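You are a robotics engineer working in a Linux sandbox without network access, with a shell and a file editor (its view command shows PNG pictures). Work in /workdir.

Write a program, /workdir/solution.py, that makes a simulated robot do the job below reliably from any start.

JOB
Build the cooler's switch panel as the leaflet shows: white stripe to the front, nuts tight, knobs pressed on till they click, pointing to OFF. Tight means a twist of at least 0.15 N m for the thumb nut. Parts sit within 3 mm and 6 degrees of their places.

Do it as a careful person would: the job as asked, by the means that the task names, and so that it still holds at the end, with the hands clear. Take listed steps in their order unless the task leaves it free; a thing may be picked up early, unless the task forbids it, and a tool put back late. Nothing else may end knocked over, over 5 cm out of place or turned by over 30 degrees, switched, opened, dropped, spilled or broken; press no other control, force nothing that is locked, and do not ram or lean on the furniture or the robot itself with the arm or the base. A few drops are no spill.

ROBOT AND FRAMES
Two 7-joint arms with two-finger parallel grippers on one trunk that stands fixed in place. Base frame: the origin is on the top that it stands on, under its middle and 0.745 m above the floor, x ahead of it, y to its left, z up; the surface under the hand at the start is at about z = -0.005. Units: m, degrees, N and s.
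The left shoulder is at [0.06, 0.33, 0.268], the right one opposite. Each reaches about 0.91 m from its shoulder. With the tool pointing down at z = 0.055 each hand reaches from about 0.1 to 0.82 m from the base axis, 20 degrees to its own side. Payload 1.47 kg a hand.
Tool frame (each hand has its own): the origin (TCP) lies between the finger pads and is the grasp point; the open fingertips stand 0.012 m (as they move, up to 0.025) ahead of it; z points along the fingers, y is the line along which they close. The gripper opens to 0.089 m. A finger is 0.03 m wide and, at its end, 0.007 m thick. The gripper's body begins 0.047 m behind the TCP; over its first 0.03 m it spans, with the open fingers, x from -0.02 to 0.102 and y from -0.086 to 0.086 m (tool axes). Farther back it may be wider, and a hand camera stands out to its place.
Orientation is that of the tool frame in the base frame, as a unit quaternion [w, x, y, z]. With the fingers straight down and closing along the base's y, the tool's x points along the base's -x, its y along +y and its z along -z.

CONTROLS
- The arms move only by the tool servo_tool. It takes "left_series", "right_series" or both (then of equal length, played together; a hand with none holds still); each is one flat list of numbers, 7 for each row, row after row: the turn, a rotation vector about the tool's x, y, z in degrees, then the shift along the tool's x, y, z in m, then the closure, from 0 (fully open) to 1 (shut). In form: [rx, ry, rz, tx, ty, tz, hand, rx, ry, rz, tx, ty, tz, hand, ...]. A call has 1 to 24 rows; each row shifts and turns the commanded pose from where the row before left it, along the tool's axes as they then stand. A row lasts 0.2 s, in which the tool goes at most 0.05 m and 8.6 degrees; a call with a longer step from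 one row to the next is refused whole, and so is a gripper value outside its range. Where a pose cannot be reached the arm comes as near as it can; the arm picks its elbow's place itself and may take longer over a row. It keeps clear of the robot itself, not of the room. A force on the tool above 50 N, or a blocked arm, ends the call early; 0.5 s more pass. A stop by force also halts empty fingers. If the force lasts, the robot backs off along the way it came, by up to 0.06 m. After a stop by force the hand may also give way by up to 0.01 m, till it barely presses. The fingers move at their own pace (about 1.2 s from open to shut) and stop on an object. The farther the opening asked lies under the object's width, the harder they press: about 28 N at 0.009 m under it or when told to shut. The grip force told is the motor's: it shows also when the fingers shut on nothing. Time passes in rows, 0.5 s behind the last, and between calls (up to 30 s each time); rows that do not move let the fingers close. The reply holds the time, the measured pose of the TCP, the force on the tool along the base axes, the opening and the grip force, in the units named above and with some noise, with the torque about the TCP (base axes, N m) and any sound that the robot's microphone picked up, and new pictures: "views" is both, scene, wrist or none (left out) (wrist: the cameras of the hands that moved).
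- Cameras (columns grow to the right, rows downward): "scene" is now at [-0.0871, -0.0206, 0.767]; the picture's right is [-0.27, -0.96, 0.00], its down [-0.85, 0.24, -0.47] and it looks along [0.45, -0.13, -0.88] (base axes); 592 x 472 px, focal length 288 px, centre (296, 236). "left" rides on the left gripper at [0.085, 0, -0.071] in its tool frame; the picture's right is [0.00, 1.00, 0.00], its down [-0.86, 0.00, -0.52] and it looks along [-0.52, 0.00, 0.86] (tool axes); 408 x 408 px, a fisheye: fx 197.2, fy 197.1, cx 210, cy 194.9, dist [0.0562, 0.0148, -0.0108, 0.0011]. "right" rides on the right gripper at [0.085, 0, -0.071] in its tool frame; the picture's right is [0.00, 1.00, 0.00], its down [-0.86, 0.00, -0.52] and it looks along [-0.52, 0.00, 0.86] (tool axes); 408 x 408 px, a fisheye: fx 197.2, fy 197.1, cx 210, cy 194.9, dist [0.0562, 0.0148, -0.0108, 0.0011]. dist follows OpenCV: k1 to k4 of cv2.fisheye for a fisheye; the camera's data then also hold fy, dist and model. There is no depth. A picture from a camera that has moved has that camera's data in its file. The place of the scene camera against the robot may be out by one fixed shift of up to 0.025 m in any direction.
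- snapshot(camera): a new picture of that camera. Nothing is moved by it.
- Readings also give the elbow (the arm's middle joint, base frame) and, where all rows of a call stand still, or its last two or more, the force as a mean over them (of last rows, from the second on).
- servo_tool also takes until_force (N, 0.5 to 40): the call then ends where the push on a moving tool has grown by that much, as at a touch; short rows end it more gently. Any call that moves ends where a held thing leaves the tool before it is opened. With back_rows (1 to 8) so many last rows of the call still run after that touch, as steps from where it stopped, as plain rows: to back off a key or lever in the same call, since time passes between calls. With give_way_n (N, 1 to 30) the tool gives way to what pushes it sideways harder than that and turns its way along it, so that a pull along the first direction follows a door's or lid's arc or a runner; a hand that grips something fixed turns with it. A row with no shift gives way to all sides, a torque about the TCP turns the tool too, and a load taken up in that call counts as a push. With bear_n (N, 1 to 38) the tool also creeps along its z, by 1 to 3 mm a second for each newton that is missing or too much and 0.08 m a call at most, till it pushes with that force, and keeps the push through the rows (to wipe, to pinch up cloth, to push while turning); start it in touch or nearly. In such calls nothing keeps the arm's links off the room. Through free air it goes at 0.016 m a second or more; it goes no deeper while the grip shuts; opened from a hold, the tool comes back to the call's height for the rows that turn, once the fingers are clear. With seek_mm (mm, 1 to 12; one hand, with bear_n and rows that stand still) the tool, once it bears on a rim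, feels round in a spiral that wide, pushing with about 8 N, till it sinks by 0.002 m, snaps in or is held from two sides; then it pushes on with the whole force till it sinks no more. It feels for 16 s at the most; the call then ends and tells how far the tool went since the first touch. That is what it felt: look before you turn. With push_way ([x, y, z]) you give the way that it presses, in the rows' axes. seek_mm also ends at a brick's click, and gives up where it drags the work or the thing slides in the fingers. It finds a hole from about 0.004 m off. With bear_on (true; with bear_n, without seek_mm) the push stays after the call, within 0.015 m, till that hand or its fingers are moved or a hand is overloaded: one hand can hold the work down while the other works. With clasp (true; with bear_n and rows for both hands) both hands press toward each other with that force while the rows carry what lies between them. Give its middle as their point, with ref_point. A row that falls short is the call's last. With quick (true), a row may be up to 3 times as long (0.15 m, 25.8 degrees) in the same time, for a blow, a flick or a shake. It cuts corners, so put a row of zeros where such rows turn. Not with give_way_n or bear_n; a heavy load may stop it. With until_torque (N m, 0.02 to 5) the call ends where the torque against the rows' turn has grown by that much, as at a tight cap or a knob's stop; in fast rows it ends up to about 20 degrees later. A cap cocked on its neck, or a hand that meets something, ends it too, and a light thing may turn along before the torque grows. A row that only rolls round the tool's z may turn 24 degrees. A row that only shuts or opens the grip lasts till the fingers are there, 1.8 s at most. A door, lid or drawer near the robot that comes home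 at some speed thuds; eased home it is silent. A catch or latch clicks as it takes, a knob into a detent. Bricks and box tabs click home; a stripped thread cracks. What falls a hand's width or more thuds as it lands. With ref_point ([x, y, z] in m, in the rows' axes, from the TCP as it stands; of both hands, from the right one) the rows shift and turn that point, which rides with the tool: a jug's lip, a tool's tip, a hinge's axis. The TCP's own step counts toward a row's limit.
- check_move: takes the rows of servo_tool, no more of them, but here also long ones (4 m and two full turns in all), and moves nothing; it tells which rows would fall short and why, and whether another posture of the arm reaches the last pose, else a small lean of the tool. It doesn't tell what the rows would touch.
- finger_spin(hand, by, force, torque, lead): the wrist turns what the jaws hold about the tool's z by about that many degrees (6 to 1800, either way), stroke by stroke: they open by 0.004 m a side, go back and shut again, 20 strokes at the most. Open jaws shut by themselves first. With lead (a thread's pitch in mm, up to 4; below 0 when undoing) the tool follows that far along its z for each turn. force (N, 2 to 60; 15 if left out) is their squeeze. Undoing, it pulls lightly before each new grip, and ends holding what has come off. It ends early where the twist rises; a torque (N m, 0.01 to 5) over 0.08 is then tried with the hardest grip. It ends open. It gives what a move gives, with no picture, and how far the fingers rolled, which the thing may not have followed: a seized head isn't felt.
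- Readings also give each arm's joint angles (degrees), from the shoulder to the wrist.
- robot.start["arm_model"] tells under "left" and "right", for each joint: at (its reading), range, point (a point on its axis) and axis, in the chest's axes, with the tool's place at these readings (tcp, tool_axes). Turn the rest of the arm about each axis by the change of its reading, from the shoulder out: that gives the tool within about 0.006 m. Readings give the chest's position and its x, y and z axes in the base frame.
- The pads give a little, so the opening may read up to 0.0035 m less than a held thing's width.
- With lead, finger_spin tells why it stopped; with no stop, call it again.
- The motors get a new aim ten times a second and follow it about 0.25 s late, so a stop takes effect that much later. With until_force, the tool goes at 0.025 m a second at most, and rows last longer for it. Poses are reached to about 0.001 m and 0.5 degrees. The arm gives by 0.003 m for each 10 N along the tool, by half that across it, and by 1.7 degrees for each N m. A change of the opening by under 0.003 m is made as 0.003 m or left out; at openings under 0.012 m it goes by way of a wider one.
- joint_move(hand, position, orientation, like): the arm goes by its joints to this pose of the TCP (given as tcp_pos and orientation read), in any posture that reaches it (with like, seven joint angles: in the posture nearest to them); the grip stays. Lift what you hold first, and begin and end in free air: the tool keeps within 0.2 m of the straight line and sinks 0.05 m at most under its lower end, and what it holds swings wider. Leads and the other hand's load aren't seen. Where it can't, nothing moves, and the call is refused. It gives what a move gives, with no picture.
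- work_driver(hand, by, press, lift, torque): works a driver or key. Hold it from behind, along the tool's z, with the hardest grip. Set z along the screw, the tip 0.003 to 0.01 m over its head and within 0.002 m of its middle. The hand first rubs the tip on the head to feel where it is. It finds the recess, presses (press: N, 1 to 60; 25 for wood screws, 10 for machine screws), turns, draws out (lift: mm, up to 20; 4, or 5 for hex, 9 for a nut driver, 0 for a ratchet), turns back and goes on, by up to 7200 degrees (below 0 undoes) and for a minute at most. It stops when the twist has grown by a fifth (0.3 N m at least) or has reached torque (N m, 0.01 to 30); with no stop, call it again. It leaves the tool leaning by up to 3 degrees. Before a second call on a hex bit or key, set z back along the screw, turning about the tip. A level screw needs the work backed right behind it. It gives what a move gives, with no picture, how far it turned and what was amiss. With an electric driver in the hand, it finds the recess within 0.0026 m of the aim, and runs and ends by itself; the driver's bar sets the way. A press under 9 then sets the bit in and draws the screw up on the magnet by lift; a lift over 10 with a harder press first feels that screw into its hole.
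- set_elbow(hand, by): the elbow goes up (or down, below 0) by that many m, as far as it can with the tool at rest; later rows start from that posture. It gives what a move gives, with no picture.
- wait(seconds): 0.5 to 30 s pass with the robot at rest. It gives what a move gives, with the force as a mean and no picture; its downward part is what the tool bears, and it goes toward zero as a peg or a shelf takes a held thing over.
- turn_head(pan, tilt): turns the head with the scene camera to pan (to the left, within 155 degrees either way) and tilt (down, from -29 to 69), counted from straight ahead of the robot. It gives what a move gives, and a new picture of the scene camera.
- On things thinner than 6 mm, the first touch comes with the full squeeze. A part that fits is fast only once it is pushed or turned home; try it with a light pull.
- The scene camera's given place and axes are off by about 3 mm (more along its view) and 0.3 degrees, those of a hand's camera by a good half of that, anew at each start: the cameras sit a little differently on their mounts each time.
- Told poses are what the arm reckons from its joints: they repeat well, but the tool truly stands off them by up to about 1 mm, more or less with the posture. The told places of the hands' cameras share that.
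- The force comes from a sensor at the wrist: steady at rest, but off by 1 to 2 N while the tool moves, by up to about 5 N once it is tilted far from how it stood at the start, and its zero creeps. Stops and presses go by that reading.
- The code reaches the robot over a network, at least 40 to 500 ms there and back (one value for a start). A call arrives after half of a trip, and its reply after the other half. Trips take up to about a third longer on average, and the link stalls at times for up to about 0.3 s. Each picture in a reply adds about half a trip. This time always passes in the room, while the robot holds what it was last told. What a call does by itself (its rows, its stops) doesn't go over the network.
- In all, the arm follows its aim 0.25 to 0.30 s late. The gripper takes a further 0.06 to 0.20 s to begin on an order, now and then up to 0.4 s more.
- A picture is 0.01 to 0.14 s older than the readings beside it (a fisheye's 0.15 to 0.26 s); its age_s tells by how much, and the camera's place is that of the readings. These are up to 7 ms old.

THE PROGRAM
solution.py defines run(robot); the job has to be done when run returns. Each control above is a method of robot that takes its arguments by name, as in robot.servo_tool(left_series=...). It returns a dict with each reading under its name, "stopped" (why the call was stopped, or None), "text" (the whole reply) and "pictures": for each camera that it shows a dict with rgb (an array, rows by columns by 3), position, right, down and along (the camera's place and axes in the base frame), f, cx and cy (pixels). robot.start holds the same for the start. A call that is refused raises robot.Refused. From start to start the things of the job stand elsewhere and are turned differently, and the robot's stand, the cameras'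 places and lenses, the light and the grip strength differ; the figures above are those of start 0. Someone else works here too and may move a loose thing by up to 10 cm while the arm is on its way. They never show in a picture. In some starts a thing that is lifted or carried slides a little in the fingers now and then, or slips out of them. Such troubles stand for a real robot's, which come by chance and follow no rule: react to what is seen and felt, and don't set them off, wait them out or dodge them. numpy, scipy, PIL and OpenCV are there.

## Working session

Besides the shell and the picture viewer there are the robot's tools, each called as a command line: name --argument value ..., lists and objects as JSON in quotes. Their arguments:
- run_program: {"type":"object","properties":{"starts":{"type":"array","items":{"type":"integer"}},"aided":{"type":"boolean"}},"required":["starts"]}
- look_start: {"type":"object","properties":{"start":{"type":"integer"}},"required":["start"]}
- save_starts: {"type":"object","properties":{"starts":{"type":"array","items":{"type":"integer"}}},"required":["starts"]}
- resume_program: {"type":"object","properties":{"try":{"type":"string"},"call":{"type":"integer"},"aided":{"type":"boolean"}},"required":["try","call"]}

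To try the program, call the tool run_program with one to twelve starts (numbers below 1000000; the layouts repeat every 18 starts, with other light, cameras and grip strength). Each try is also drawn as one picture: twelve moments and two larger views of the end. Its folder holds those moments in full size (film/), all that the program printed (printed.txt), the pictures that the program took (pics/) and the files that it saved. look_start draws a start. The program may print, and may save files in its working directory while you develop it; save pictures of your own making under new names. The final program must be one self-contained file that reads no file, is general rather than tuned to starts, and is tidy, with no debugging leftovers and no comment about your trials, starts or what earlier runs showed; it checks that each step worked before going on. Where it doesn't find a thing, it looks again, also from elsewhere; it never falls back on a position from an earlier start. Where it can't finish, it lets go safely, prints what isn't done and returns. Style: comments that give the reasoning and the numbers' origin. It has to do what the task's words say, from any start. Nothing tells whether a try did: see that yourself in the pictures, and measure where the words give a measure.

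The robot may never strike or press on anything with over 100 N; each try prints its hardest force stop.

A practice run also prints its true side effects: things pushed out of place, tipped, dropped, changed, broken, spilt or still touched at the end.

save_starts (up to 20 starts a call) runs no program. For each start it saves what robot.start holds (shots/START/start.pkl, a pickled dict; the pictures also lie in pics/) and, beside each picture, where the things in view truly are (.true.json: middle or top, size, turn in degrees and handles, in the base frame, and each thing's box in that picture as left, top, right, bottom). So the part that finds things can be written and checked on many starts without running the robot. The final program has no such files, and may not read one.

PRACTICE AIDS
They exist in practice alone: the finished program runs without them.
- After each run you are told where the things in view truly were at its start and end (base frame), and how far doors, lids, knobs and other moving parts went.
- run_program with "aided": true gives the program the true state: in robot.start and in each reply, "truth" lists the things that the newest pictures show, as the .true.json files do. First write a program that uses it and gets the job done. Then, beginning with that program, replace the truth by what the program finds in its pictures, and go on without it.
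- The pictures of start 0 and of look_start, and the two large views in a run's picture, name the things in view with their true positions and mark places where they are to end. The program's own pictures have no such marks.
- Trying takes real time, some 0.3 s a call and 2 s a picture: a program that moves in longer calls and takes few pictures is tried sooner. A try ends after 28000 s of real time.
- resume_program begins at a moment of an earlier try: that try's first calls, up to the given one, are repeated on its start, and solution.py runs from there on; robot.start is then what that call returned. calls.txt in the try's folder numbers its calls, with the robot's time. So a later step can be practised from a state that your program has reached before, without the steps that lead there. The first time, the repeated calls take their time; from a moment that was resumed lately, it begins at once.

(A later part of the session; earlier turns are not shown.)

View /tmp/a.png

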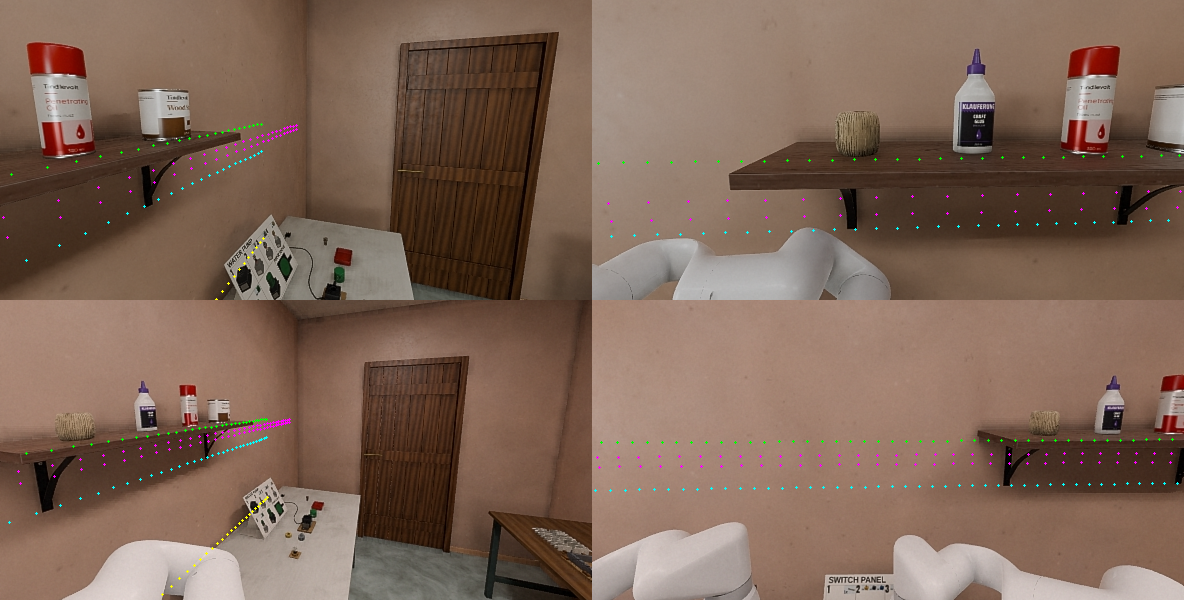

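```bash
cd /workdir && wc -l src/* && cat src/a_head.py src/b_shape.py src/c_models.py
```

```text
   96 src/a_head.py
  139 src/b_shape.py
   64 src/c_models.py
  416 src/d_vision.py
  108 src/e_body.py
  324 src/f_arm.py
   88 src/g_survey.py
  116 src/h_parts.py
  115 src/i_plan.py
  294 src/j_work.py
 1760 total
"""Builds the cooler's switch panel in the leaflet's order."""
import itertools
from collections import namedtuple
from operator import itemgetter

import cv2
import numpy as np
from scipy.sparse.csgraph import dijkstra
from scipy.spatial import Delaunay
from scipy.spatial.distance import cdist
from scipy.spatial.transform import Rotation

MM = 0.001
UP = np.array([0.0, 0.0, 1.0])
HEXAGON = np.array([[np.cos(a), np.sin(a), 0] for a in np.radians([0, 180, 60, 240, 120, 300])])
first = itemgetter(0)


class Trouble(Exception):
    """A step did not go as meant; the message says what was seen or felt."""


class NoWay(Trouble):
    """A move was not begun, because it could not be made safely."""


class Slip(Trouble):
    """A held part slid in the fingers or fell out of them."""


# ----------------------------------------------------------------------------
# Poses: 4 x 4 matrices, metres and degrees
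# ----------------------------------------------------------------------------

def turn(axis, degrees):
    """Rotation matrices about axis 0, 1 or 2."""
    a = np.radians(degrees)
    i, j = (axis + 1) % 3, (axis + 2) % 3
    m = np.zeros(np.shape(a) + (3, 3))
    m[..., axis, axis] = 1
    m[..., i, i] = m[..., j, j] = np.cos(a)
    m[..., j, i] = np.sin(a)
    m[..., i, j] = -np.sin(a)
    return m


def pose(place=(0, 0, 0), rotation=None, yaw=0.0):
    m = np.eye(4)
    m[:3, :3] = turn(2, yaw) if rotation is None else rotation
    m[:3, 3] = place
    return m


def inverse(m):
    return pose(-m[:3, :3].T @ m[:3, 3], m[:3, :3].T)


def apply(m, points):
    return np.asarray(points) @ m[:3, :3].T + m[:3, 3]


def shifted(m, by):
    return pose(m[:3, 3] + by, m[:3, :3])


def nudged(m, step):
    """m shifted by step[:3] and turned about its own origin by step[3:] (radians)."""
    return pose(m[:3, 3] + step[:3], cv2.Rodrigues(np.array(step[3:], float))[0] @ m[:3, :3])


def yaw_of(m):
    return np.degrees(np.arctan2(m[1, 0], m[0, 0]))


def lean_of(m):
    return np.degrees(np.arccos(np.clip(m[2, 2], -1, 1)))


def wrap(degrees, period=360.0):
    return (degrees + period / 2) % period - period / 2


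def norm(v):
    return np.sqrt(np.sum(np.square(v), axis=-1))


def unit(v):
    return v / (norm(v)[..., None] + 1e-12)


def apart(a, b):
    """Distance and angle between two poses."""
    cos = (np.trace(a[:3, :3].T @ b[:3, :3]) - 1) / 2
    return norm(a[:3, 3] - b[:3, 3]), np.degrees(np.arccos(np.clip(cos, -1, 1)))


# ----------------------------------------------------------------------------
# Shapes: boxes and upright cylinders, used both for seeing and for clearance
# ----------------------------------------------------------------------------

# Colours of top faces as the cameras show them once the bench is scaled to a grey of 115.
# A solid of 'any' colour only takes up room: its outline is not looked for.
COLOURS = {
    'bench': (115, 115, 115), 'any': (110, 100, 90), 'blue': (28, 68, 114), 'black': (34, 33, 33),
    'yellow': (156, 122, 28), 'red': (120, 28, 24), 'green': (40, 82, 42), 'brass': (115, 78, 20),
    'navy': (66, 76, 110), 'white': (176, 171, 167), 'cream': (155, 152, 142), 'wood': (122, 95, 63),
    'steel': (170, 165, 160), 'grey': (104, 105, 109), 'hole': (14, 14, 14),
}
LABELS = list(COLOURS)
# A second round of labels stands for upright faces, which get two thirds of the light.
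PALETTE = np.array([np.multiply(colour, light) for light in (1, 0.65) for colour in COLOURS.values()], np.float32)


def box(colour, x0, x1, y0, y1, z0, z1):
    return colour, (x0, y0, z0), (x1, y1, z1), False, 0


def cyl(colour, radius, z0, z1, x=0, y=0, bore=0):
    return colour, (x - radius, y - radius, z0), (x + radius, y + radius, z1), True, bore


class Shape:
    """A rigid thing made of solids, which are given in millimetres."""

    def __init__(self, *solids):
        colour, low, high, is_round, bore = zip(*solids)
        low, high = np.array(low) * MM, np.array(high) * MM
        self.solids = solids
        self.label = np.array([LABELS.index(c) for c in colour])
        self.centre, self.half = (low + high) / 2, np.abs(high - low) / 2
        self.round, self.bore = np.array(is_round), np.array(bore) * MM
        self.low, self.high = (self.centre - self.half).min(0), (self.centre + self.half).max(0)
        self.middle = (self.low + self.high) / 2
        self.size = norm(self.high - self.middle)
        self._rims = None

    def rims(self):
        """Points along all sharp edges, about 2 mm apart, with their tangents."""
        if self._rims is None:
            points, tangents = [], []
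            for c, h, is_round, bore in zip(self.centre, self.half, self.round, self.bore):
                for side in (1, -1) if h[2] > 0.3 * MM else (1,):
                    for r in [r for r in (h[0], bore) if is_round and r > 0]:
                        a = np.linspace(0, 2 * np.pi, int(np.clip(r / MM * 3, 12, 48)), False)
                        points.append(c + np.c_[r * np.cos(a), r * np.sin(a), 0 * a + side * h[2]])
                        tangents.append(np.c_[-np.sin(a), np.cos(a), 0 * a])
                    for axis, other in itertools.product(range(3), (1, -1)):
                        if is_round or h[axis] < 0.9 * MM:
                            continue
                        count = int(np.clip(h[axis] / MM, 1, 40))
                        u = np.tile(np.insert([float(other), side], axis, 0), (count, 1))
                        u[:, axis] = np.linspace(-1, 1, count + 2)[1:-1]
                        points.append(c + u * h)
                        tangents.append(np.tile(np.eye(3)[axis], (count, 1)))
            self._rims = np.concatenate(points), np.concatenate(tangents)
        return self._rims

    def outline(self, eye):
        """The rims plus the cylinders' flanks as they are seen from eye."""
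        points, tangents = ([a] for a in self.rims())
        for c, h in zip(self.centre[self.round], self.half[self.round]):
            across = unit(np.array([c[1] - eye[1], eye[0] - c[0], 0])) * h[0]
            rise = np.linspace(-1, 1, int(h[2] / MM) + 2)[1:-1, None] * h[2] * UP
            points += [c + across + rise, c - across + rise]
            tangents.append(np.tile(UP, (2 * len(rise), 1)))
        return np.concatenate(points), np.concatenate(tangents)

    def cast(self, eye, points, grow=0.0):
        """First hit of the rays eye -> points: its label (0 for none) and its share of the way."""
        o = (eye - self.centre).astype(np.float32)
        d = (points - eye).astype(np.float32) + np.float32(1e-9)
        h = (self.half + grow).astype(np.float32)
        mid, span = -o.T[:, None] / d.T[..., None], h.T[:, None] / np.abs(d.T[..., None])
        near, far = (mid - span).max(0), (mid + span).min(0)
        k = self.round
        if k.any():
            flat = (d[:, :2] ** 2).sum(1)[:, None]
            closest = -(d[:, :2] @ o[k, :2].T) / flat
            miss = (d[:, :1] * o[k, 1] - d[:, 1:2] * o[k, 0]) ** 2 / flat
            outer = np.sqrt(np.maximum(h[k, 0] ** 2 - miss, 0) / flat)
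            inner = np.sqrt(np.maximum(self.bore[k] ** 2 - miss, 0) / flat)
            enter = np.maximum(near[:, k], closest - outer)
            near[:, k] = np.where(np.abs(enter - closest) < inner, closest + inner, enter)
            far[:, k] = np.minimum(far[:, k], closest + outer)
        near[(near >= far) | (near <= 0)] = np.inf
        share = near.min(1)
        return np.where(np.isfinite(share), self.label[near.argmin(1)], 0), share

    def lit(self, eye, points, up):
        """Like cast, but faces that don't look up get the labels of their shaded colours."""
        label, share = self.cast(eye, points)
        hit = label > LABELS.index('any')
        ends = eye + (points[hit] - eye) * share[hit, None]
        label[hit] += len(LABELS) * (self.distance(ends + 0.04 * MM * up) < 0.02 * MM)
        return label, share

    def distance(self, points):
        """Signed distance of points from the nearest solid."""
        rel = np.abs(points[..., None, :] - self.centre)
        d = rel - self.half
        k = self.round
        d[..., k, 0] = norm(rel[..., k, :2]) - self.half[k, 0]
        d[..., k, 1] = -1
        return (norm(np.maximum(d, 0)) + np.minimum(d.max(-1), 0)).min(-1)


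class Thing:
    """A shape somewhere in the room; its pose is None while it has not been found."""

    def __init__(self, name, shape, at=None):
        self.name, self.shape, self.pose = name, shape, at

    @property
    def middle(self):
        return apply(self.pose, self.shape.middle)

    def gap(self, centres, radii, enough=0.07):
        """Room between this thing and each ball; more than enough is not worked out."""
        local = apply(inverse(self.pose), centres)
        gaps = norm(local - np.clip(local, self.shape.low, self.shape.high))
        close = gaps - radii < enough
        gaps[close] = self.shape.distance(local[close])
        return gaps - radii

    def cast(self, eye, points, grow=0.0):
        """Like Shape.cast, in the base frame."""
        label, share = np.zeros(len(points), int), np.full(len(points), np.inf)
        way = self.middle - eye
        near = way @ way - (unit(points - eye) @ way) ** 2 < (self.shape.size + 2 * grow) ** 2
        if near.any():
            back = inverse(self.pose)
            label[near], share[near] = self.shape.cast(apply(back, eye), apply(back, points[near]), grow)
        return label, share


# ----------------------------------------------------------------------------
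# The panel's parts, measured in millimetres from close pictures.  Each has its
# origin under its middle; on the chassis x runs to the right and y to the back.
# ----------------------------------------------------------------------------

def switch_shape(colour):
    return Shape(box(colour, -14.7, 14.7, -12.7, 12.7, 0, 21), cyl(colour, 4.7, 21, 27.4), cyl('white', 3, 27.4, 40),
                 *[box('brass', x - 2.1, x + 2.1, 12.7, 21, 4.6, 5.1) for x in (-7.5, 0, 7.5)])


def switch_frame(colour, x):
    return [box(colour, x - 18.5, x + 18.5, -16.5, -13.6, 11, 17.4),
            *[box(colour, x + s * 15.7, x + s * 18.5, -13.6, 13.6, 11, 17.4) for s in (1, -1)],
            *[box(colour, x + s * 11.1, x + s * 18.5, 13.6, 16.5, 11, 17.4) for s in (1, -1)]]


SEATS = (box('cream', -147.8, 147.8, -28.8, 28.8, 6, 11),
         *switch_frame('blue', -72), *switch_frame('black', 0), *switch_frame('yellow', 72),
         cyl('red', 11.4, 11, 17.3, x=-36, bore=8.5), cyl('green', 12.4, 11, 17.3, x=36, bore=9.5),
         box('cream', -122, -98, -21, 21, 11, 19), box('cream', 102, 118, -18, 18, 11, 23),
         *[s for x in (-137, 137) for s in (cyl('cream', 6, 11, 34, x=x), cyl('steel', 2.8, 34, 55, x=x))])
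CHASSIS_IN_JIG = Shape(box('wood', -162.5, 162.5, -43.5, 43.5, 0, 6), *SEATS)
# The chassis has 2 mm of play in its jig, so the jig's own outline is left out of fine measures.
CHASSIS = Shape(box('any', -163, 163, -44, 44, 0, 5.9), box('wood', -160, 160, -41, 41, 0, 6), *SEATS)
PLATE = Shape(box('navy', -148, 148, -29, 29, 0, 26), box('white', -144, 144, -29.2, -29, 8.5, 16.7),
              *[cyl('hole', r, 25.9, 26.1, x=x) for x, r in
                ((-137, 3.4), (-72, 5.7), (-36, 6.75), (0, 5.7), (36, 7.2), (72, 5.7), (137, 3.4))])
LAMP = Shape(cyl('red', 7.7, 0, 12), cyl('red', 5.75, 12, 29.8))
FUSE = Shape(cyl('green', 8.8, 0, 12.8), cyl('green', 6.45, 12.8, 30.5))
CAPACITOR = Shape(box('grey', -8.6, 8.6, -17.6, 17.6, 0, 21))
NUT = Shape(cyl('brass', 7, 0, 5), cyl('brass', 10.8, 5, 14.2), cyl('hole', 3, 14.1, 14.3))
KNOB = Shape(cyl('white', 19, 0, 17.3), box('red', -1.2, 1.2, 4.3, 16.7, 17.7, 17.9))

# What stands out of the face plate for a nut and for a knob, with the plate around it.
PLATE_TOP = (box('any', -26, 26, -26, 26, -3, -2), cyl('navy', 20, -3, -1.5))
STUD = Shape(cyl('steel', 2.8, 0, 18), *PLATE_TOP)
SHAFT = Shape(cyl('white', 3, 0, 13), *PLATE_TOP)

# The leaflet is a tent card.  Its origin is the middle of its face's foot, from
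# where the face leans back; all that lies behind the face counts as solid.
LEAFLET_FACE = Shape(box('white', -210, 210, 0, 0.1, 0, 308))
LEAFLET = Shape(box('white', -213, 213, -3, 20, -5, 312), box('white', -213, 213, 0, 170, 0, 200))
LEAFLET_LEAN = pose(rotation=turn(0, -30))
WALL = Shape(box('wood', -3000, 3000, 0, 1000, -100, 2000))

# The wide open fingers' pads and tips in the tool frame, as their camera sees them.
PADS = Shape(*[solid for s in (1, -1) for solid in (
    box('hole', -13.8, 13.8, s * 44.2, s * 46.2, -30, 11.1), box('hole', -14.6, 14.6, s * 46.2, s * 52.2, -30, 11.9),
    box('any', 0, 20, s * 45, s * 56, -30, 0), box('any', -20, 20, s * 41, s * 56, -40, -28))])


def fingertip(gap):
    """How far the tips stand ahead of the TCP: the fingers swing on 55 mm links."""
    return np.sqrt(0.055 ** 2 - (gap / 2 - 0.009) ** 2) - 0.0298


def finger_shape(gap):
    g, tip = gap / 2 / MM, fingertip(gap) / MM
    return Shape(*[solid for s in (1, -1) for solid in (
        box('hole', -15, 15, s * g, s * (g + 7), tip - 38, tip),
        box('hole', -15, 15, s * (g + 2), s * (g + 12), tip - 45, tip - 18),
        box('hole', -18, 18, s * g, s * (g + 40), tip - 75, tip - 38))])
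```

```bash
cd /workdir && cat src/d_vision.py src/e_body.py
```

```text
# ----------------------------------------------------------------------------
# Pictures
# ----------------------------------------------------------------------------

def camera_of(picture):
    axes = np.c_[picture['right'], picture['down'], picture['along']]
    return pose(picture['position'], Rotation.from_matrix(axes).as_matrix())


def sample(image, uv):
    uv = np.asarray(uv, np.float32)
    return cv2.remap(image, uv[..., 0], uv[..., 1], cv2.INTER_CUBIC, borderMode=cv2.BORDER_REPLICATE)


class View:
    """One picture, with its camera's pose and with what stood in its way at the time."""

    def __init__(self, picture, told, arm, screens=(), neighbours=(), centres=np.zeros((0, 3)), radii=np.zeros(0)):
        self.picture, self.told, self.arm = picture, told, arm
        self.screens, self.neighbours, self.centres, self.radii = screens, neighbours, centres, radii
        self._rgb = None

    @property
    def rgb(self):
        if self._rgb is None:
            self._rgb = cv2.GaussianBlur(np.asarray(self.picture['rgb'], np.float32), (0, 0), 0.6)
        return self._rgb

    @property
    def camera(self):
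        return self.told @ self.arm.lens_error if self.arm else self.told

    @property
    def eye(self):
        return self.camera[:3, 3]

    def pixels(self, local):
        """Pixels of points that are given in the camera's own frame."""
        p = self.picture
        radius = norm(local[..., :2]) + 1e-12
        if p.get('model') == 'fisheye':
            angle = np.minimum(np.arctan2(radius, local[..., 2]), 1.5)
            scale = angle * np.polyval([*p['dist'][::-1], 1], angle ** 2) / radius
        else:
            scale = 1 / np.maximum(local[..., 2], 1e-3)
        # The told centre counts from the first pixel's corner, OpenCV from its middle.
        return local[..., :2] * scale[..., None] * [p['f'], p.get('fy', p['f'])] + [p['cx'] - 0.5, p['cy'] - 0.5]

    def project(self, points):
        return self.pixels(apply(inverse(self.camera), points))

    def around(self, subject):
        """The low things that may stand before or behind a shape, the subject."""
        return [thing for thing in self.neighbours
                if subject not in (None, STUD, SHAFT, thing.shape) and thing.pose is not None]

    def backdrop(self, points, subject):
        """The colour labels along the rays through some points, if the subject were not there."""
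        labels, nearest = np.zeros(len(points), int), np.full(len(points), np.inf)
        for thing in self.around(subject):
            label, share = thing.cast(self.eye, points)
            labels, nearest = np.where(share < nearest, label, labels), np.minimum(share, nearest)
        return labels

    def shows(self, points, subject=None, grow=1.5 * MM):
        """Whether points, which may be those of a subject, are in plain view."""
        uv, eye = self.project(points), self.eye
        size = np.array(np.shape(self.picture['rgb'])[1::-1])
        ok = ((uv > 4) & (uv < size - 5)).all(-1)
        if self.arm:
            # The fisheye's corners are black and the gripper fills its lowest quarter.
            ok &= (norm(uv - size / 2) < 205) & (uv[..., 1] < self.picture['cy'] + 100)
        for screen in (*self.screens, *self.around(subject)):
            if screen.pose is not None and screen.shape is not subject:
                ok[ok] = screen.cast(eye, points[ok], grow)[1] >= 1
        rays, balls = points[ok] - eye, self.centres - eye
        along = np.clip(unit(rays) @ balls.T, 0, None)
        ok[ok] = ~((norm(balls) ** 2 - along ** 2 < (self.radii + grow) ** 2) & (along < norm(rays)[:, None])).any(1)
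        return ok

    def bench_colour(self, point, subject):
        """The usual colour of the bare bench within 0.1 m of a point."""
        around = point + np.mgrid[-0.1:0.1:14j, -0.1:0.1:14j, 0:1].reshape(3, -1).T
        shown = self.shows(around, subject) & (self.backdrop(around, subject) == 0)
        rgb = sample(self.rgb, self.project(around)[None])[0]
        return np.maximum(np.median(rgb[shown] if shown.any() else rgb, 0), 1)


# ----------------------------------------------------------------------------
# Finding: pictures are laid together into a chart of the bench from above
# ----------------------------------------------------------------------------

def tint(rgb, bench):
    """Colours against the bench's, as lightness and two hues.  Shade only changes the first."""
    r, g, b = np.moveaxis(np.log((np.maximum(rgb, 0) / bench + 0.2) / 1.2), -1, 0)
    return np.stack([(r + g + b) / 3, r - g, (r + g) / 2 - b], -1).astype(np.float32)


TINTS = tint(PALETTE, PALETTE[0])


def blurred(image, width):
    return cv2.GaussianBlur(np.asarray(image, np.float32), (0, 0), width)


class Chart:
    """A level slice through the things on the bench, in which all views agree on them."""
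    CELL = 3 * MM

    def __init__(self, views, height, centre=(0.3, 0.0), span=(0.66, 1.08)):
        rows, columns = (2 * np.array(span) / (4 * self.CELL)).astype(int)
        self.corner = np.array([centre[0] - span[0], centre[1] - span[1], height])
        size = (4 * columns, 4 * rows)
        coarse = self.points(np.stack(np.mgrid[:rows, :columns], -1) * 4 + 1.5)
        total, self.weight = np.zeros((*size[::-1], 3), np.float32), np.full(size[::-1], 1e-9, np.float32)
        for view in views:
            shown = view.shows(coarse.reshape(-1, 3), grow=8 * MM).reshape(rows, columns)
            if shown.sum() < 30:
                continue
            sharpness = shown * (view.picture['f'] * (view.eye[2] - height) / norm(coarse - view.eye) ** 2) ** 2
            rgb = sample(view.rgb, cv2.resize(view.project(coarse), size))
            tints = tint(rgb, cv2.resize(self.bench_colour(rgb[2::4, 2::4], sharpness), size))
            weight = cv2.resize(sharpness, size, interpolation=cv2.INTER_NEAREST)
            total += tints * weight[..., None]
            self.weight += weight
        self.tints = total / self.weight[..., None]

    @staticmethod
    def bench_colour(rgb, weight):
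        """The bare bench's colour all over one view: the commonest colour, with its soft shadows."""
        logs = np.log(np.maximum(rgb, 0) + 10)

        def like(colour):
            off = logs - colour
            return (np.abs(off.mean(-1)) < 0.25) & (np.ptp(off, axis=-1) < 0.09) & (weight > 0)

        seen = logs[weight > 0]
        bare = max((like(c) for c in seen[::len(seen) // 25]), key=lambda mask: weight[mask].sum())
        usual = np.median(rgb[bare], 0)
        bare = like(np.log(usual + 10))[..., None] * np.ones(3)
        return (blurred(rgb * bare, 2.5) + 0.01 * usual) / (blurred(bare, 2.5) + 0.01) + 1e-3

    def points(self, cells):
        return self.corner + np.insert(np.asarray(cells, float), 2, 0, -1) * self.CELL

    def read(self, layer, points):
        cells = np.rint((points - self.corner)[..., :2] / self.CELL).astype(int)
        cells = np.clip(cells, 0, np.array(self.weight.shape) - 1)
        return layer[cells[..., 0], cells[..., 1]]

    def likeness(self, shape, yaw=0.0, rim=3):
        """For each cell, how like the shape with a rim of bare bench it looks there (1 at best)."""
        n = int(norm(np.maximum(-shape.low, shape.high)[:2]) / self.CELL) + rim + 1
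        grid = (self.points(np.stack(np.mgrid[-n:n + 1, -n:n + 1], -1)) - self.corner) @ turn(2, yaw)
        inside = ((grid >= shape.low) & (grid <= shape.high)).all(-1)
        label = np.zeros(inside.shape, int)
        label[inside] = shape.cast(20 * UP, grid[inside])[0]
        window = cv2.dilate(np.float32(label > 0), cv2.getStructuringElement(cv2.MORPH_ELLIPSE, (2 * rim + 1,) * 2))
        window = (window / window.sum())[..., None]
        pattern = blurred(TINTS[label], 0.8)
        mean = (pattern * window).sum((0, 1))

        def slide(image, kernel):
            return sum(cv2.filter2D(image[..., c], -1, kernel[..., c], borderType=cv2.BORDER_CONSTANT)
                       for c in range(kernel.shape[-1]))

        # Lin's concordance: 0 on any plain surface, and 1 only where the colours themselves agree.
        shared, plain = slide(self.tints, window * pattern), slide(self.tints, window * mean)
        power = slide((self.tints ** 2).sum(-1, keepdims=True), window) + (window * pattern ** 2).sum()
        return 2 * (shared - plain) / (power - 2 * plain)

    def find(self, shape, yaws, where=True, rim=3):
        """The likeness and the pose of a shape where it fits best."""
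        found = []
        for yaw in yaws:
            _, best, _, cell = cv2.minMaxLoc(self.likeness(shape, yaw, rim) * where)
            found.append((best, pose(self.points(cell[::-1]), yaw=yaw)))
        return max(found, key=first)

    def wall(self, chassis):
        """The pose of the line behind the chassis where the grey bench meets the reddish wall."""
        along, back = np.meshgrid(np.arange(-0.7, 0.7, 0.01), np.arange(0.25, 0.7, 0.005))
        found = []
        for yaw in np.arange(-14.0, 14.1):
            frame = chassis @ pose(yaw=yaw)
            points = apply(frame, np.dstack([along, back, 0 * back]))
            red, seen = np.clip(self.read(self.tints, points)[..., 1], 0, 0.15), self.read(self.weight, points) > 1
            step = ((red[6:] - red[:-6]) * seen[6:] * seen[:-6]).sum(1)
            step = np.convolve(step, np.ones(5), 'same')
            found.append((step.max(), frame @ pose([0, back[step.argmax() + 3, 0], 0])))
        return max(found, key=first)[1]


# ----------------------------------------------------------------------------
# Measuring: fit a shape's outline to the edges in one or more pictures
# ----------------------------------------------------------------------------

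def borders(view, shape, at):
    """Outline points where one colour meets another: points, pixels, normals, both labels."""
    eye = apply(inverse(at), view.eye)
    points, tangents = shape.outline(eye)
    pixel = norm(points - eye)[:, None] / view.picture['f']
    across = unit(np.cross(tangents, points - eye)) * pixel
    # Both colours have to be over a pixel wide, or blur would merge two edges.
    probes = np.concatenate([points + s * across for s in (-1.2, -0.1, 0.1, 1.2)])
    label = shape.lit(eye, probes, at[2, :3])[0]
    label[label == 0] = view.backdrop(apply(at, probes[label == 0]), shape)
    label = label.reshape(4, -1)
    keep = (label[0] == label[1]) & (label[1] != label[2]) & (label[2] == label[3])
    keep &= (label != LABELS.index('any')).all(0)
    keep[keep] = view.shows(apply(at, points[keep]), shape)
    points, tangents, across = points[keep], tangents[keep], across[keep]
    uv, ahead, beside = view.project(apply(at, np.array([points, points + tangents * 1e-4, points + across])))
    normal = unit(ahead - uv)[:, ::-1] * [1, -1]
    normal *= np.sign(((beside - uv) * normal).sum(1))[:, None]
    return points, uv, normal, label[1, keep], label[2, keep]


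def contrast(step, before, after):
    """How strongly colour steps (points x samples x 3) go the way their labels promise."""
    promised = PALETTE[after] - PALETTE[before]
    signed = np.einsum('nkc,nc->nk', step, unit(promised))
    # Between like colours the light decides which side is brighter.
    return np.where(norm(promised)[:, None] > 60, signed, np.abs(step.sum(-1)) / np.sqrt(3))


def match(view, shape, at, reach):
    """Seeks each border point's edge within reach pixels: points, normals, pixels, weights."""
    points, uv, normal, before, after = borders(view, shape, at)
    if not len(points):
        return points, normal, uv, np.zeros(0)
    offsets = np.arange(-reach - 1, reach + 1.01, 0.5)
    profile = sample(view.rgb, uv[:, None] + offsets[:, None] * normal[:, None])
    slope = contrast(profile[:, 2:] - profile[:, :-2], before, after)
    left, mid, right = slope[:, :-2], slope[:, 1:-1], slope[:, 2:]
    peak = (mid >= left) & (mid > right) & (mid > 0)
    best = (peak * mid * np.exp(-(offsets[2:-2] / reach) ** 2)).argmax(1)
    left, mid, right, peak = (a[np.arange(len(best)), best] for a in (left, mid, right, peak))
    found = offsets[2:-2][best] + peak * 0.25 * (left - right) / np.minimum(left - 2 * mid + right, -1e-6)
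    # Grain gives slopes of about 3 grey levels a pixel.
    weight = peak * np.clip((mid - 3) / 9, 0, 1)
    return points, normal, uv + found[:, None] * normal, weight


def misfit(view, matched, at, camera=None):
    points, normal, found, _ = matched
    local = apply(inverse(view.camera if camera is None else camera) @ at, points)
    return ((view.pixels(local) - found) * normal).sum(1)


def solve(residual, weight, spread, width):
    """One robust Gauss-Newton step; spread is each unknown's prior scatter (0 keeps it fixed)."""
    spread = np.asarray(spread, float)
    x, free = np.zeros(len(spread)), np.flatnonzero(spread)
    r0 = residual(x)
    slope = np.stack([(residual(1e-5 * np.eye(len(x))[i]) - r0) / 1e-5 for i in free], 1)
    for _ in range(5):
        weighted = slope.T * weight / (1 + ((r0 + slope @ x[free]) / width) ** 2) ** 2
        x[free] = -np.linalg.solve(weighted @ slope + np.diag(spread[free] ** -2), weighted @ r0)
    return x


ON_BENCH = (0.01, 0.01, 0, 0, 0, 0.3)
LEVEL = (0.01, 0.01, 0.01, 0, 0, 0.3)
FREE = (0.01, 0.01, 0.01, 0.2, 0.2, 0.2)


def refine(views, shape, at, spread=ON_BENCH, reaches=(5, 3, 2, 2)):
    """The pose near at that fits best, and the share of the outline that is found there."""
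    quality = 0.0
    for reach in reaches:
        matched = [match(v, shape, at, reach) for v in views]
        weight = np.concatenate([m[3] for m in matched])
        if weight.sum() < 6:
            return at, 0.0

        def residual(x):
            return np.concatenate([misfit(v, m, nudged(at, x)) for v, m in zip(views, matched)])

        x = solve(residual, weight, spread, reach / 2)
        quality = np.mean(np.sqrt(weight) * (np.abs(residual(x)) < 0.9))
        at = nudged(at, x)
    return at, quality


def find_leaflet(views, chassis):
    """The leaflet's pose: the place behind the chassis where its outline lies on the most edges."""
    u = np.linspace(0.04, 0.96, 12)[:, None]
    corners = np.array([[x, 0, z] for x, z in ((-0.21, 0), (0.21, 0), (0.21, LEAFLET.high[2]), (-0.21, LEAFLET.high[2]))])
    rim = np.concatenate([a + u * (b - a) for a, b in zip(corners, np.roll(corners, -1, 0))])
    inward = np.repeat([UP, [-1, 0, 0], -UP, [1, 0, 0]], len(u), 0) * 8 * MM
    places = apply(chassis, np.mgrid[-0.25:0.25:0.01, 0.1:0.34:0.01, 0:1].reshape(3, -1).T)
    found = []
    for yaw in yaw_of(chassis) + np.arange(-18, 18.1, 3):
        frame = pose(yaw=yaw) @ LEAFLET_LEAN
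        score = 0
        for view in views:
            inner, outer = (sample(view.rgb, view.project(places[:, None] + apply(frame, rim + s * inward))) for s in (1, -1))
            # The median along each side leaves out a hand that hangs before it.
            step = np.median(np.log((np.abs(inner) + 20) / (np.abs(outer) + 20)).reshape(len(places), 4, -1, 3), 2)
            score = score + np.minimum(norm(step), 0.25).sum(1)
        found += [(score[i], shifted(frame, places[i])) for i in np.argsort(-score)[:3]]
    found.sort(key=lambda f: -f[0])
    return max((refine(views, LEAFLET_FACE, at, reaches=(6, 4, 3, 2)) for _, at in found[:6]), key=lambda f: f[1])


def calibrate(views, arms, shape, at):
    """Finds how each hand camera really sits on its mount, and with that where the thing is.

    Views of the thing from all sides tell how a camera is turned, its own fingers tell where it is.
    """
    own = [View(dict(arm.picture, rgb=np.mean([v.picture['rgb'] for v in views if v.arm is arm], 0)), arm.mount, arm)
           for arm in arms]
    for reach in (8, 5, 3, 2, 1.5):
        near = [match(v, PADS, np.eye(4), reach) for v in own]
        far = [match(v, shape, at, min(reach, 3)) for v in views]

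        def residual(x):
            lens = {arm: nudged(arm.lens_error, step) for arm, step in zip(arms, x[6:].reshape(-1, 6))}
            places = [np.eye(4)] * len(own) + [nudged(at, x[:6])] * len(views)
            return np.concatenate([misfit(v, m, p, v.told @ lens[v.arm]) for v, m, p in zip(own + views, near + far, places)])

        weight = np.concatenate([3 * m[3] for m in near] + [m[3] for m in far])
        x = solve(residual, weight, LEVEL + (0.002, 0.002, 0.002, 0.003, 0.003, 0.003) * len(arms), reach / 2)
        at = nudged(at, x[:6])
        for arm, step in zip(arms, x[6:].reshape(-1, 6)):
            arm.lens_error = nudged(arm.lens_error, step)
    note('lens', *[np.r_[a.lens_error[:3, 3] * 1000, cv2.Rodrigues(a.lens_error[:3, :3])[0].ravel() * 57.3].round(2) for a in arms], at)  #D
    return at


def sketch(view, shape, at, points):
    """What rays through some points would meet of a shape on the bare bench: labels, places, tints."""
    eye, back = view.eye, inverse(at)
    label, share = shape.lit(apply(back, eye), apply(back, points), at[2, :3])
    bare = label == 0
    floor = apply(at, shape.rims()[0])[:, 2].min() + 2 * MM
    share[bare] = (eye[2] - floor) / np.maximum(eye[2] - points[bare, 2], MM)
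    ends, tints = eye + (points - eye) * share[:, None], TINTS[label]
    # A thing shades the bench around its foot.
    tints[bare, 0] = -0.25 * np.exp(-shape.distance(apply(back, ends[bare])) / 0.012)
    return label, ends, tints


def aim(views, shape, poses, span):
    """Shifts each of some poses at one place to where it explains the colours best: gains, poses."""
    cell, inner = shape.size / 12, 18
    outer = inner + int(span / cell) + 1
    steps = np.stack(np.mgrid[-outer:outer + 1, -outer:outer + 1, 0:1], -1)[:, :, 0] * cell
    grid = apply(poses[0], shape.middle) + steps
    core = grid[outer - inner:outer + inner + 1, outer - inner:outer + inner + 1]
    gains = np.zeros((len(poses), *[2 * (outer - inner) + 1] * 2))
    for view in views:
        seen = tint(sample(view.rgb, view.project(grid)), view.bench_colour(grid[outer, outer], shape))
        behind = TINTS[view.backdrop(grid.reshape(-1, 3), shape)].reshape(grid.shape)
        # The gain is the drop in squared error.  Gloss and blur leave the colours at about 0.7 of their strength.
        layers = np.dstack([2 * seen, np.full(grid.shape[:2], -0.7), ((0.7 * behind - 2 * seen) * behind).sum(-1)])
        layers *= view.shows(grid.reshape(-1, 3), shape).reshape(*grid.shape[:2], 1)
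        for gain, at in zip(gains, poses):
            label, _, tints = sketch(view, shape, at, core.reshape(-1, 3))
            patterns = np.c_[tints, (tints ** 2).sum(1), label > 0].reshape(*core.shape[:2], 5)
            gain += sum(cv2.matchTemplate(np.float32(layers[..., k]), np.float32(patterns[..., k]), cv2.TM_CCORR)
                        for k in range(5))
    shifts = steps[inner:-inner, inner:-inner].reshape(-1, 3)
    return gains.max((1, 2)), [shifted(at, shifts[gain.argmax()]) for gain, at in zip(gains, poses)]


def colours_about(view, shape, at, points):
    """Labels, promised tints, the backdrop's tints and seen colours along rays through points of a shape's frame."""
    label, ends, tints = sketch(view, shape, at, apply(at, points))
    shown, behind = view.shows(ends, shape), TINTS[view.backdrop(ends, shape)]
    return label[shown] % len(LABELS), tints[shown], behind[shown], sample(view.rgb, view.project(ends)[None])[0][shown]


def surroundings(shape):
    """Points scattered through the shape's box and 12 mm around it."""
    rim = np.array([12, 12, 0]) * MM
    return np.random.default_rng(0).uniform(shape.low - rim, shape.high + rim, (500, 3))


def resemblance(views, shape, at):
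    """How well the shape at a pose explains what the views show beyond the backdrop (1 at best)."""
    samples = []
    for view in views:
        label, promised, behind, rgb = colours_about(view, shape, at, surroundings(shape))
        bare = label == 0
        if min(bare.sum(), (~bare).sum()) > 8:
            seen = tint(rgb, view.bench_colour(apply(at, shape.middle), shape))
            seen, promised = seen - behind, promised - behind * ~bare[:, None]
            # The hand's own shadow darkens a thing and its surroundings alike.
            seen[:, 0] -= np.clip(np.median((seen - promised)[bare, 0]), -0.15, 0.15)
            samples.append((seen, promised, np.where(bare, 1 - bare.mean(), bare.mean())))
    if not samples:
        return 0.0
    a, b, w = map(np.concatenate, zip(*samples))
    plain = (w @ a) @ (w @ b) / w.sum()
    return 2 * (w @ (a * b).sum(1) - plain) / (w @ (a * a + b * b).sum(1) - 2 * plain)


def mark_evidence(views, shape, at, colour, otherwise):
    """Roughly how many pixels say that the shape's solids of one colour are where the pose puts them.

    Pixels that show the colour that would be there otherwise count against; hidden ones don't count.
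    """
    k, total = np.flatnonzero(shape.label == LABELS.index(colour)), 0.0
    spread = np.random.default_rng(0).uniform(-0.7, 0.7, (40, 1, 3))
    points = (shape.centre[k] + spread * shape.half[k]).reshape(-1, 3)
    plain = LABELS.index(otherwise)
    way = tint(PALETTE[shape.label[k[0]]], PALETTE[plain])
    for view in views:
        label, _, _, rgb = colours_about(view, shape, at, np.concatenate([points, surroundings(shape)]))
        if (label == plain).sum() > 10:
            found = tint(rgb[label == shape.label[k[0]]], np.maximum(np.median(rgb[label == plain], 0), 1))
            scale = view.picture['f'] / norm(view.eye - at[:3, 3]) * MM
            total += np.clip(found @ way / (way @ way) - 0.2, -0.2, 1).sum() * scale ** 2
    return total
# ----------------------------------------------------------------------------
# The robot's body: kinematics and a coat of balls for clearance
# ----------------------------------------------------------------------------

# Steps from joint to joint with all joints at zero, worked out from arm_model.
# The left arm is the right one's mirror image.
SHOULDER = {'left': np.array([0.06, 0.33, 0.268]), 'right': np.array([0.06, -0.33, 0.268])}
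SENSE = {'left': np.array([-1, 1, -1, 1, -1, 1, -1]), 'right': np.ones(7)}
STEPS = np.array([[0, 0, 0], [0, 0, 0], [0, 0, 293], [52.5, 0, 0], [-77.5, 0, 342.5], [0, 0, 0], [-76, 0, 97]]) * MM
TOOL_LENGTH = 0.1498
RANGES = np.array([[-175, 175], [-116, 118], [-175, 175], [-3, 181], [-175, 175], [-95, 178], [-175, 175]])

# Link (7 is the tool), centre and radius in mm, laid over pictures of the arms.
BALLS = np.array([
    (0, 0, 0, -255, 62), (0, 0, 0, -200, 48), (0, 0, 0, -150, 48), (0, 0, 0, -100, 50), (0, 0, 0, -50, 52),
    (0, 0, -15, 0, 55), (0, 0, 30, 0, 55),
    (1, 0, 70, 0, 54), (1, 0, 82, 60, 40), (1, 0, 72, 125, 50), (1, 0, 30, 135, 52), (1, 0, 0, 150, 52),
    (2, 0, 0, -80, 48), (2, 20, 0, -40, 50), (2, 52, 25, 0, 52), (2, 52, -25, 0, 50),
    (3, 0, -62, 0, 46), (3, -35, -70, 55, 36), (3, -75, -58, 115, 44), (3, -77, 0, 108, 50),
    (4, 0, 0, -175, 46), (4, 0, 0, -125, 46), (4, 0, -48, -70, 38), (4, 0, -55, 0, 40),
    (5, 0, 0, 0, 45), (5, -76, 0, -22, 46), (5, -76, 0, 15, 44), (5, -76, 0, 55, 42),
    (7, 0, 0, -145, 42), (7, 0, 0, -110, 42), (7, -38, 0, -97, 24), (7, 0, 30, -70, 24), (7, 0, -30, -70, 24),
    (7, 90, 0, -86, 23), (7, 58, 0, -108, 14),
])
PILLAR = Shape(box('grey', -92, 80, -76, 76, -15, 2), cyl('white', 64, 0, 22), cyl('white', 48, 0, 260),
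               box('white', -105, 0, -28, 28, 15, 50))
MAST = Shape(cyl('grey', 54, -15, 48), cyl('black', 44, 48, 85), box('black', -70, 68, -23, 23, 85, 104),
             cyl('black', 36, 88, 114, x=-78))
POLE = Shape(box('black', -16, 16, -16, 16, 0, 660), box('black', -100, 120, -110, 110, 640, 800))
POLE_POSE = pose([0, 0, 0.1], turn(1, -14))


def finger_balls(gap):
    """Rows like those of BALLS for the fingertips' corners, the fingers and the knuckles."""
    g, tip = gap / 2 / MM, fingertip(gap) / MM
    half = [(x, g + y, tip, 0) for x in (-15, -7.5, 0, 7.5, 15) for y in (0, 7)]
    half += [(x, g + 6, tip - z, 6) for x in (-10, 0, 10) for z in (24, 36)] + [(0, g * 0.6 + 36, -48, 22)]
    return np.array([(7, x, s * y, z, radius) for x, y, z, radius in half for s in (1, -1)])


def link_frames(side, joints):
    """Origins (..., 8, 3) and axes (..., 8, 3, 3) of the seven links and the tool."""
    joints = np.asarray(joints) * SENSE[side]
    origin, axes, origins, frames = SHOULDER[side], np.eye(3), [], []
    for i in range(7):
        origin = origin + axes @ STEPS[i]
        axes = axes @ turn(2 - i % 2, joints[..., i])
        origins.append(np.broadcast_to(origin, axes.shape[:-1]))
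        frames.append(axes)
    origins.append(origin + axes[..., 2] * TOOL_LENGTH)
    frames.append(axes * [-1, -1, 1])
    return np.stack(origins, -2), np.stack(frames, -3)


def tool_at(side, joints):
    origins, frames = link_frames(side, joints)
    return pose(origins[7], frames[7])


def ball_centres(side, joints, balls=BALLS):
    origins, frames = link_frames(side, joints)
    link, local = balls[:, 0].astype(int), balls[:, 1:4] * MM
    local[link < 7, 1] *= SENSE[side][0]
    return origins[..., link, :] + np.einsum('...nij,nj->...ni', frames[..., link, :, :], local)


def postures(side, tool, rolls=np.arange(-168, 169, 4.0)):
    """All joint sets that give a tool pose, solved exactly for a row of last-joint angles."""
    axes6 = (tool[:3, :3] * [-1, -1, 1]) @ turn(2, -rolls)
    wrist = tool[:3, 3] - tool[:3, 2] * TOOL_LENGTH - axes6 @ STEPS[6] - SHOULDER[side]
    upper, fore = STEPS[2] + STEPS[3], STEPS[4]

    def slope(v):
        return np.degrees(np.arctan2(v[..., 0], v[..., 2]))

    found = []
    with np.errstate(invalid='ignore'):
        cos = (norm(wrist) ** 2 - norm(upper) ** 2 - norm(fore) ** 2) / (2 * norm(upper) * norm(fore))
        q4 = np.degrees(np.arccos(cos)) + slope(upper) - slope(fore)
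        in4, in6 = turn(1, -q4) @ upper + fore, np.einsum('nji,nj->ni', axes6, wrist)
        bend = np.degrees(np.arcsin(-in6[:, 1] / in4[:, 0]))
        for q5 in (bend, 180 - bend):
            q6 = slope(np.einsum('nij,nj->ni', turn(2, -q5), in4)) - slope(in6)
            m = axes6 @ turn(1, -q6) @ turn(2, -q5) @ turn(1, -q4)
            for s in (1, -1):
                q1, q3 = np.degrees(np.arctan2([s * m[:, 1, 2], s * m[:, 2, 1]], [s * m[:, 0, 2], -s * m[:, 2, 0]]))
                found.append(np.c_[q1, s * np.degrees(np.arccos(m[:, 2, 2])), q3, q4, q5, q6, rolls])
        joints = wrap(np.concatenate(found))
    return joints[slack(joints) > 6] * SENSE[side]


def slack(joints):
    """Degrees left to the nearest joint's end."""
    return np.minimum(joints - RANGES[:, 0], RANGES[:, 1] - joints).min(-1)


def self_gap(centres):
    """Room between an arm's forearm and hand on one side and its pillar and upper arm on the other."""
    near, far = BALLS[:, 0] <= 1, BALLS[:, 0] >= 4
    between = norm(centres[..., near, None, :] - centres[..., None, far, :])
    return (between - (BALLS[near, 4, None] + BALLS[far, 4]) * MM).min((-1, -2))


def downward(yaw, pitch=0.0):
    """Tool axes with the fingers down, the camera behind them, leaning ahead by pitch."""
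    return turn(2, yaw) @ turn(1, -pitch) @ np.diag([-1.0, 1, -1])
```

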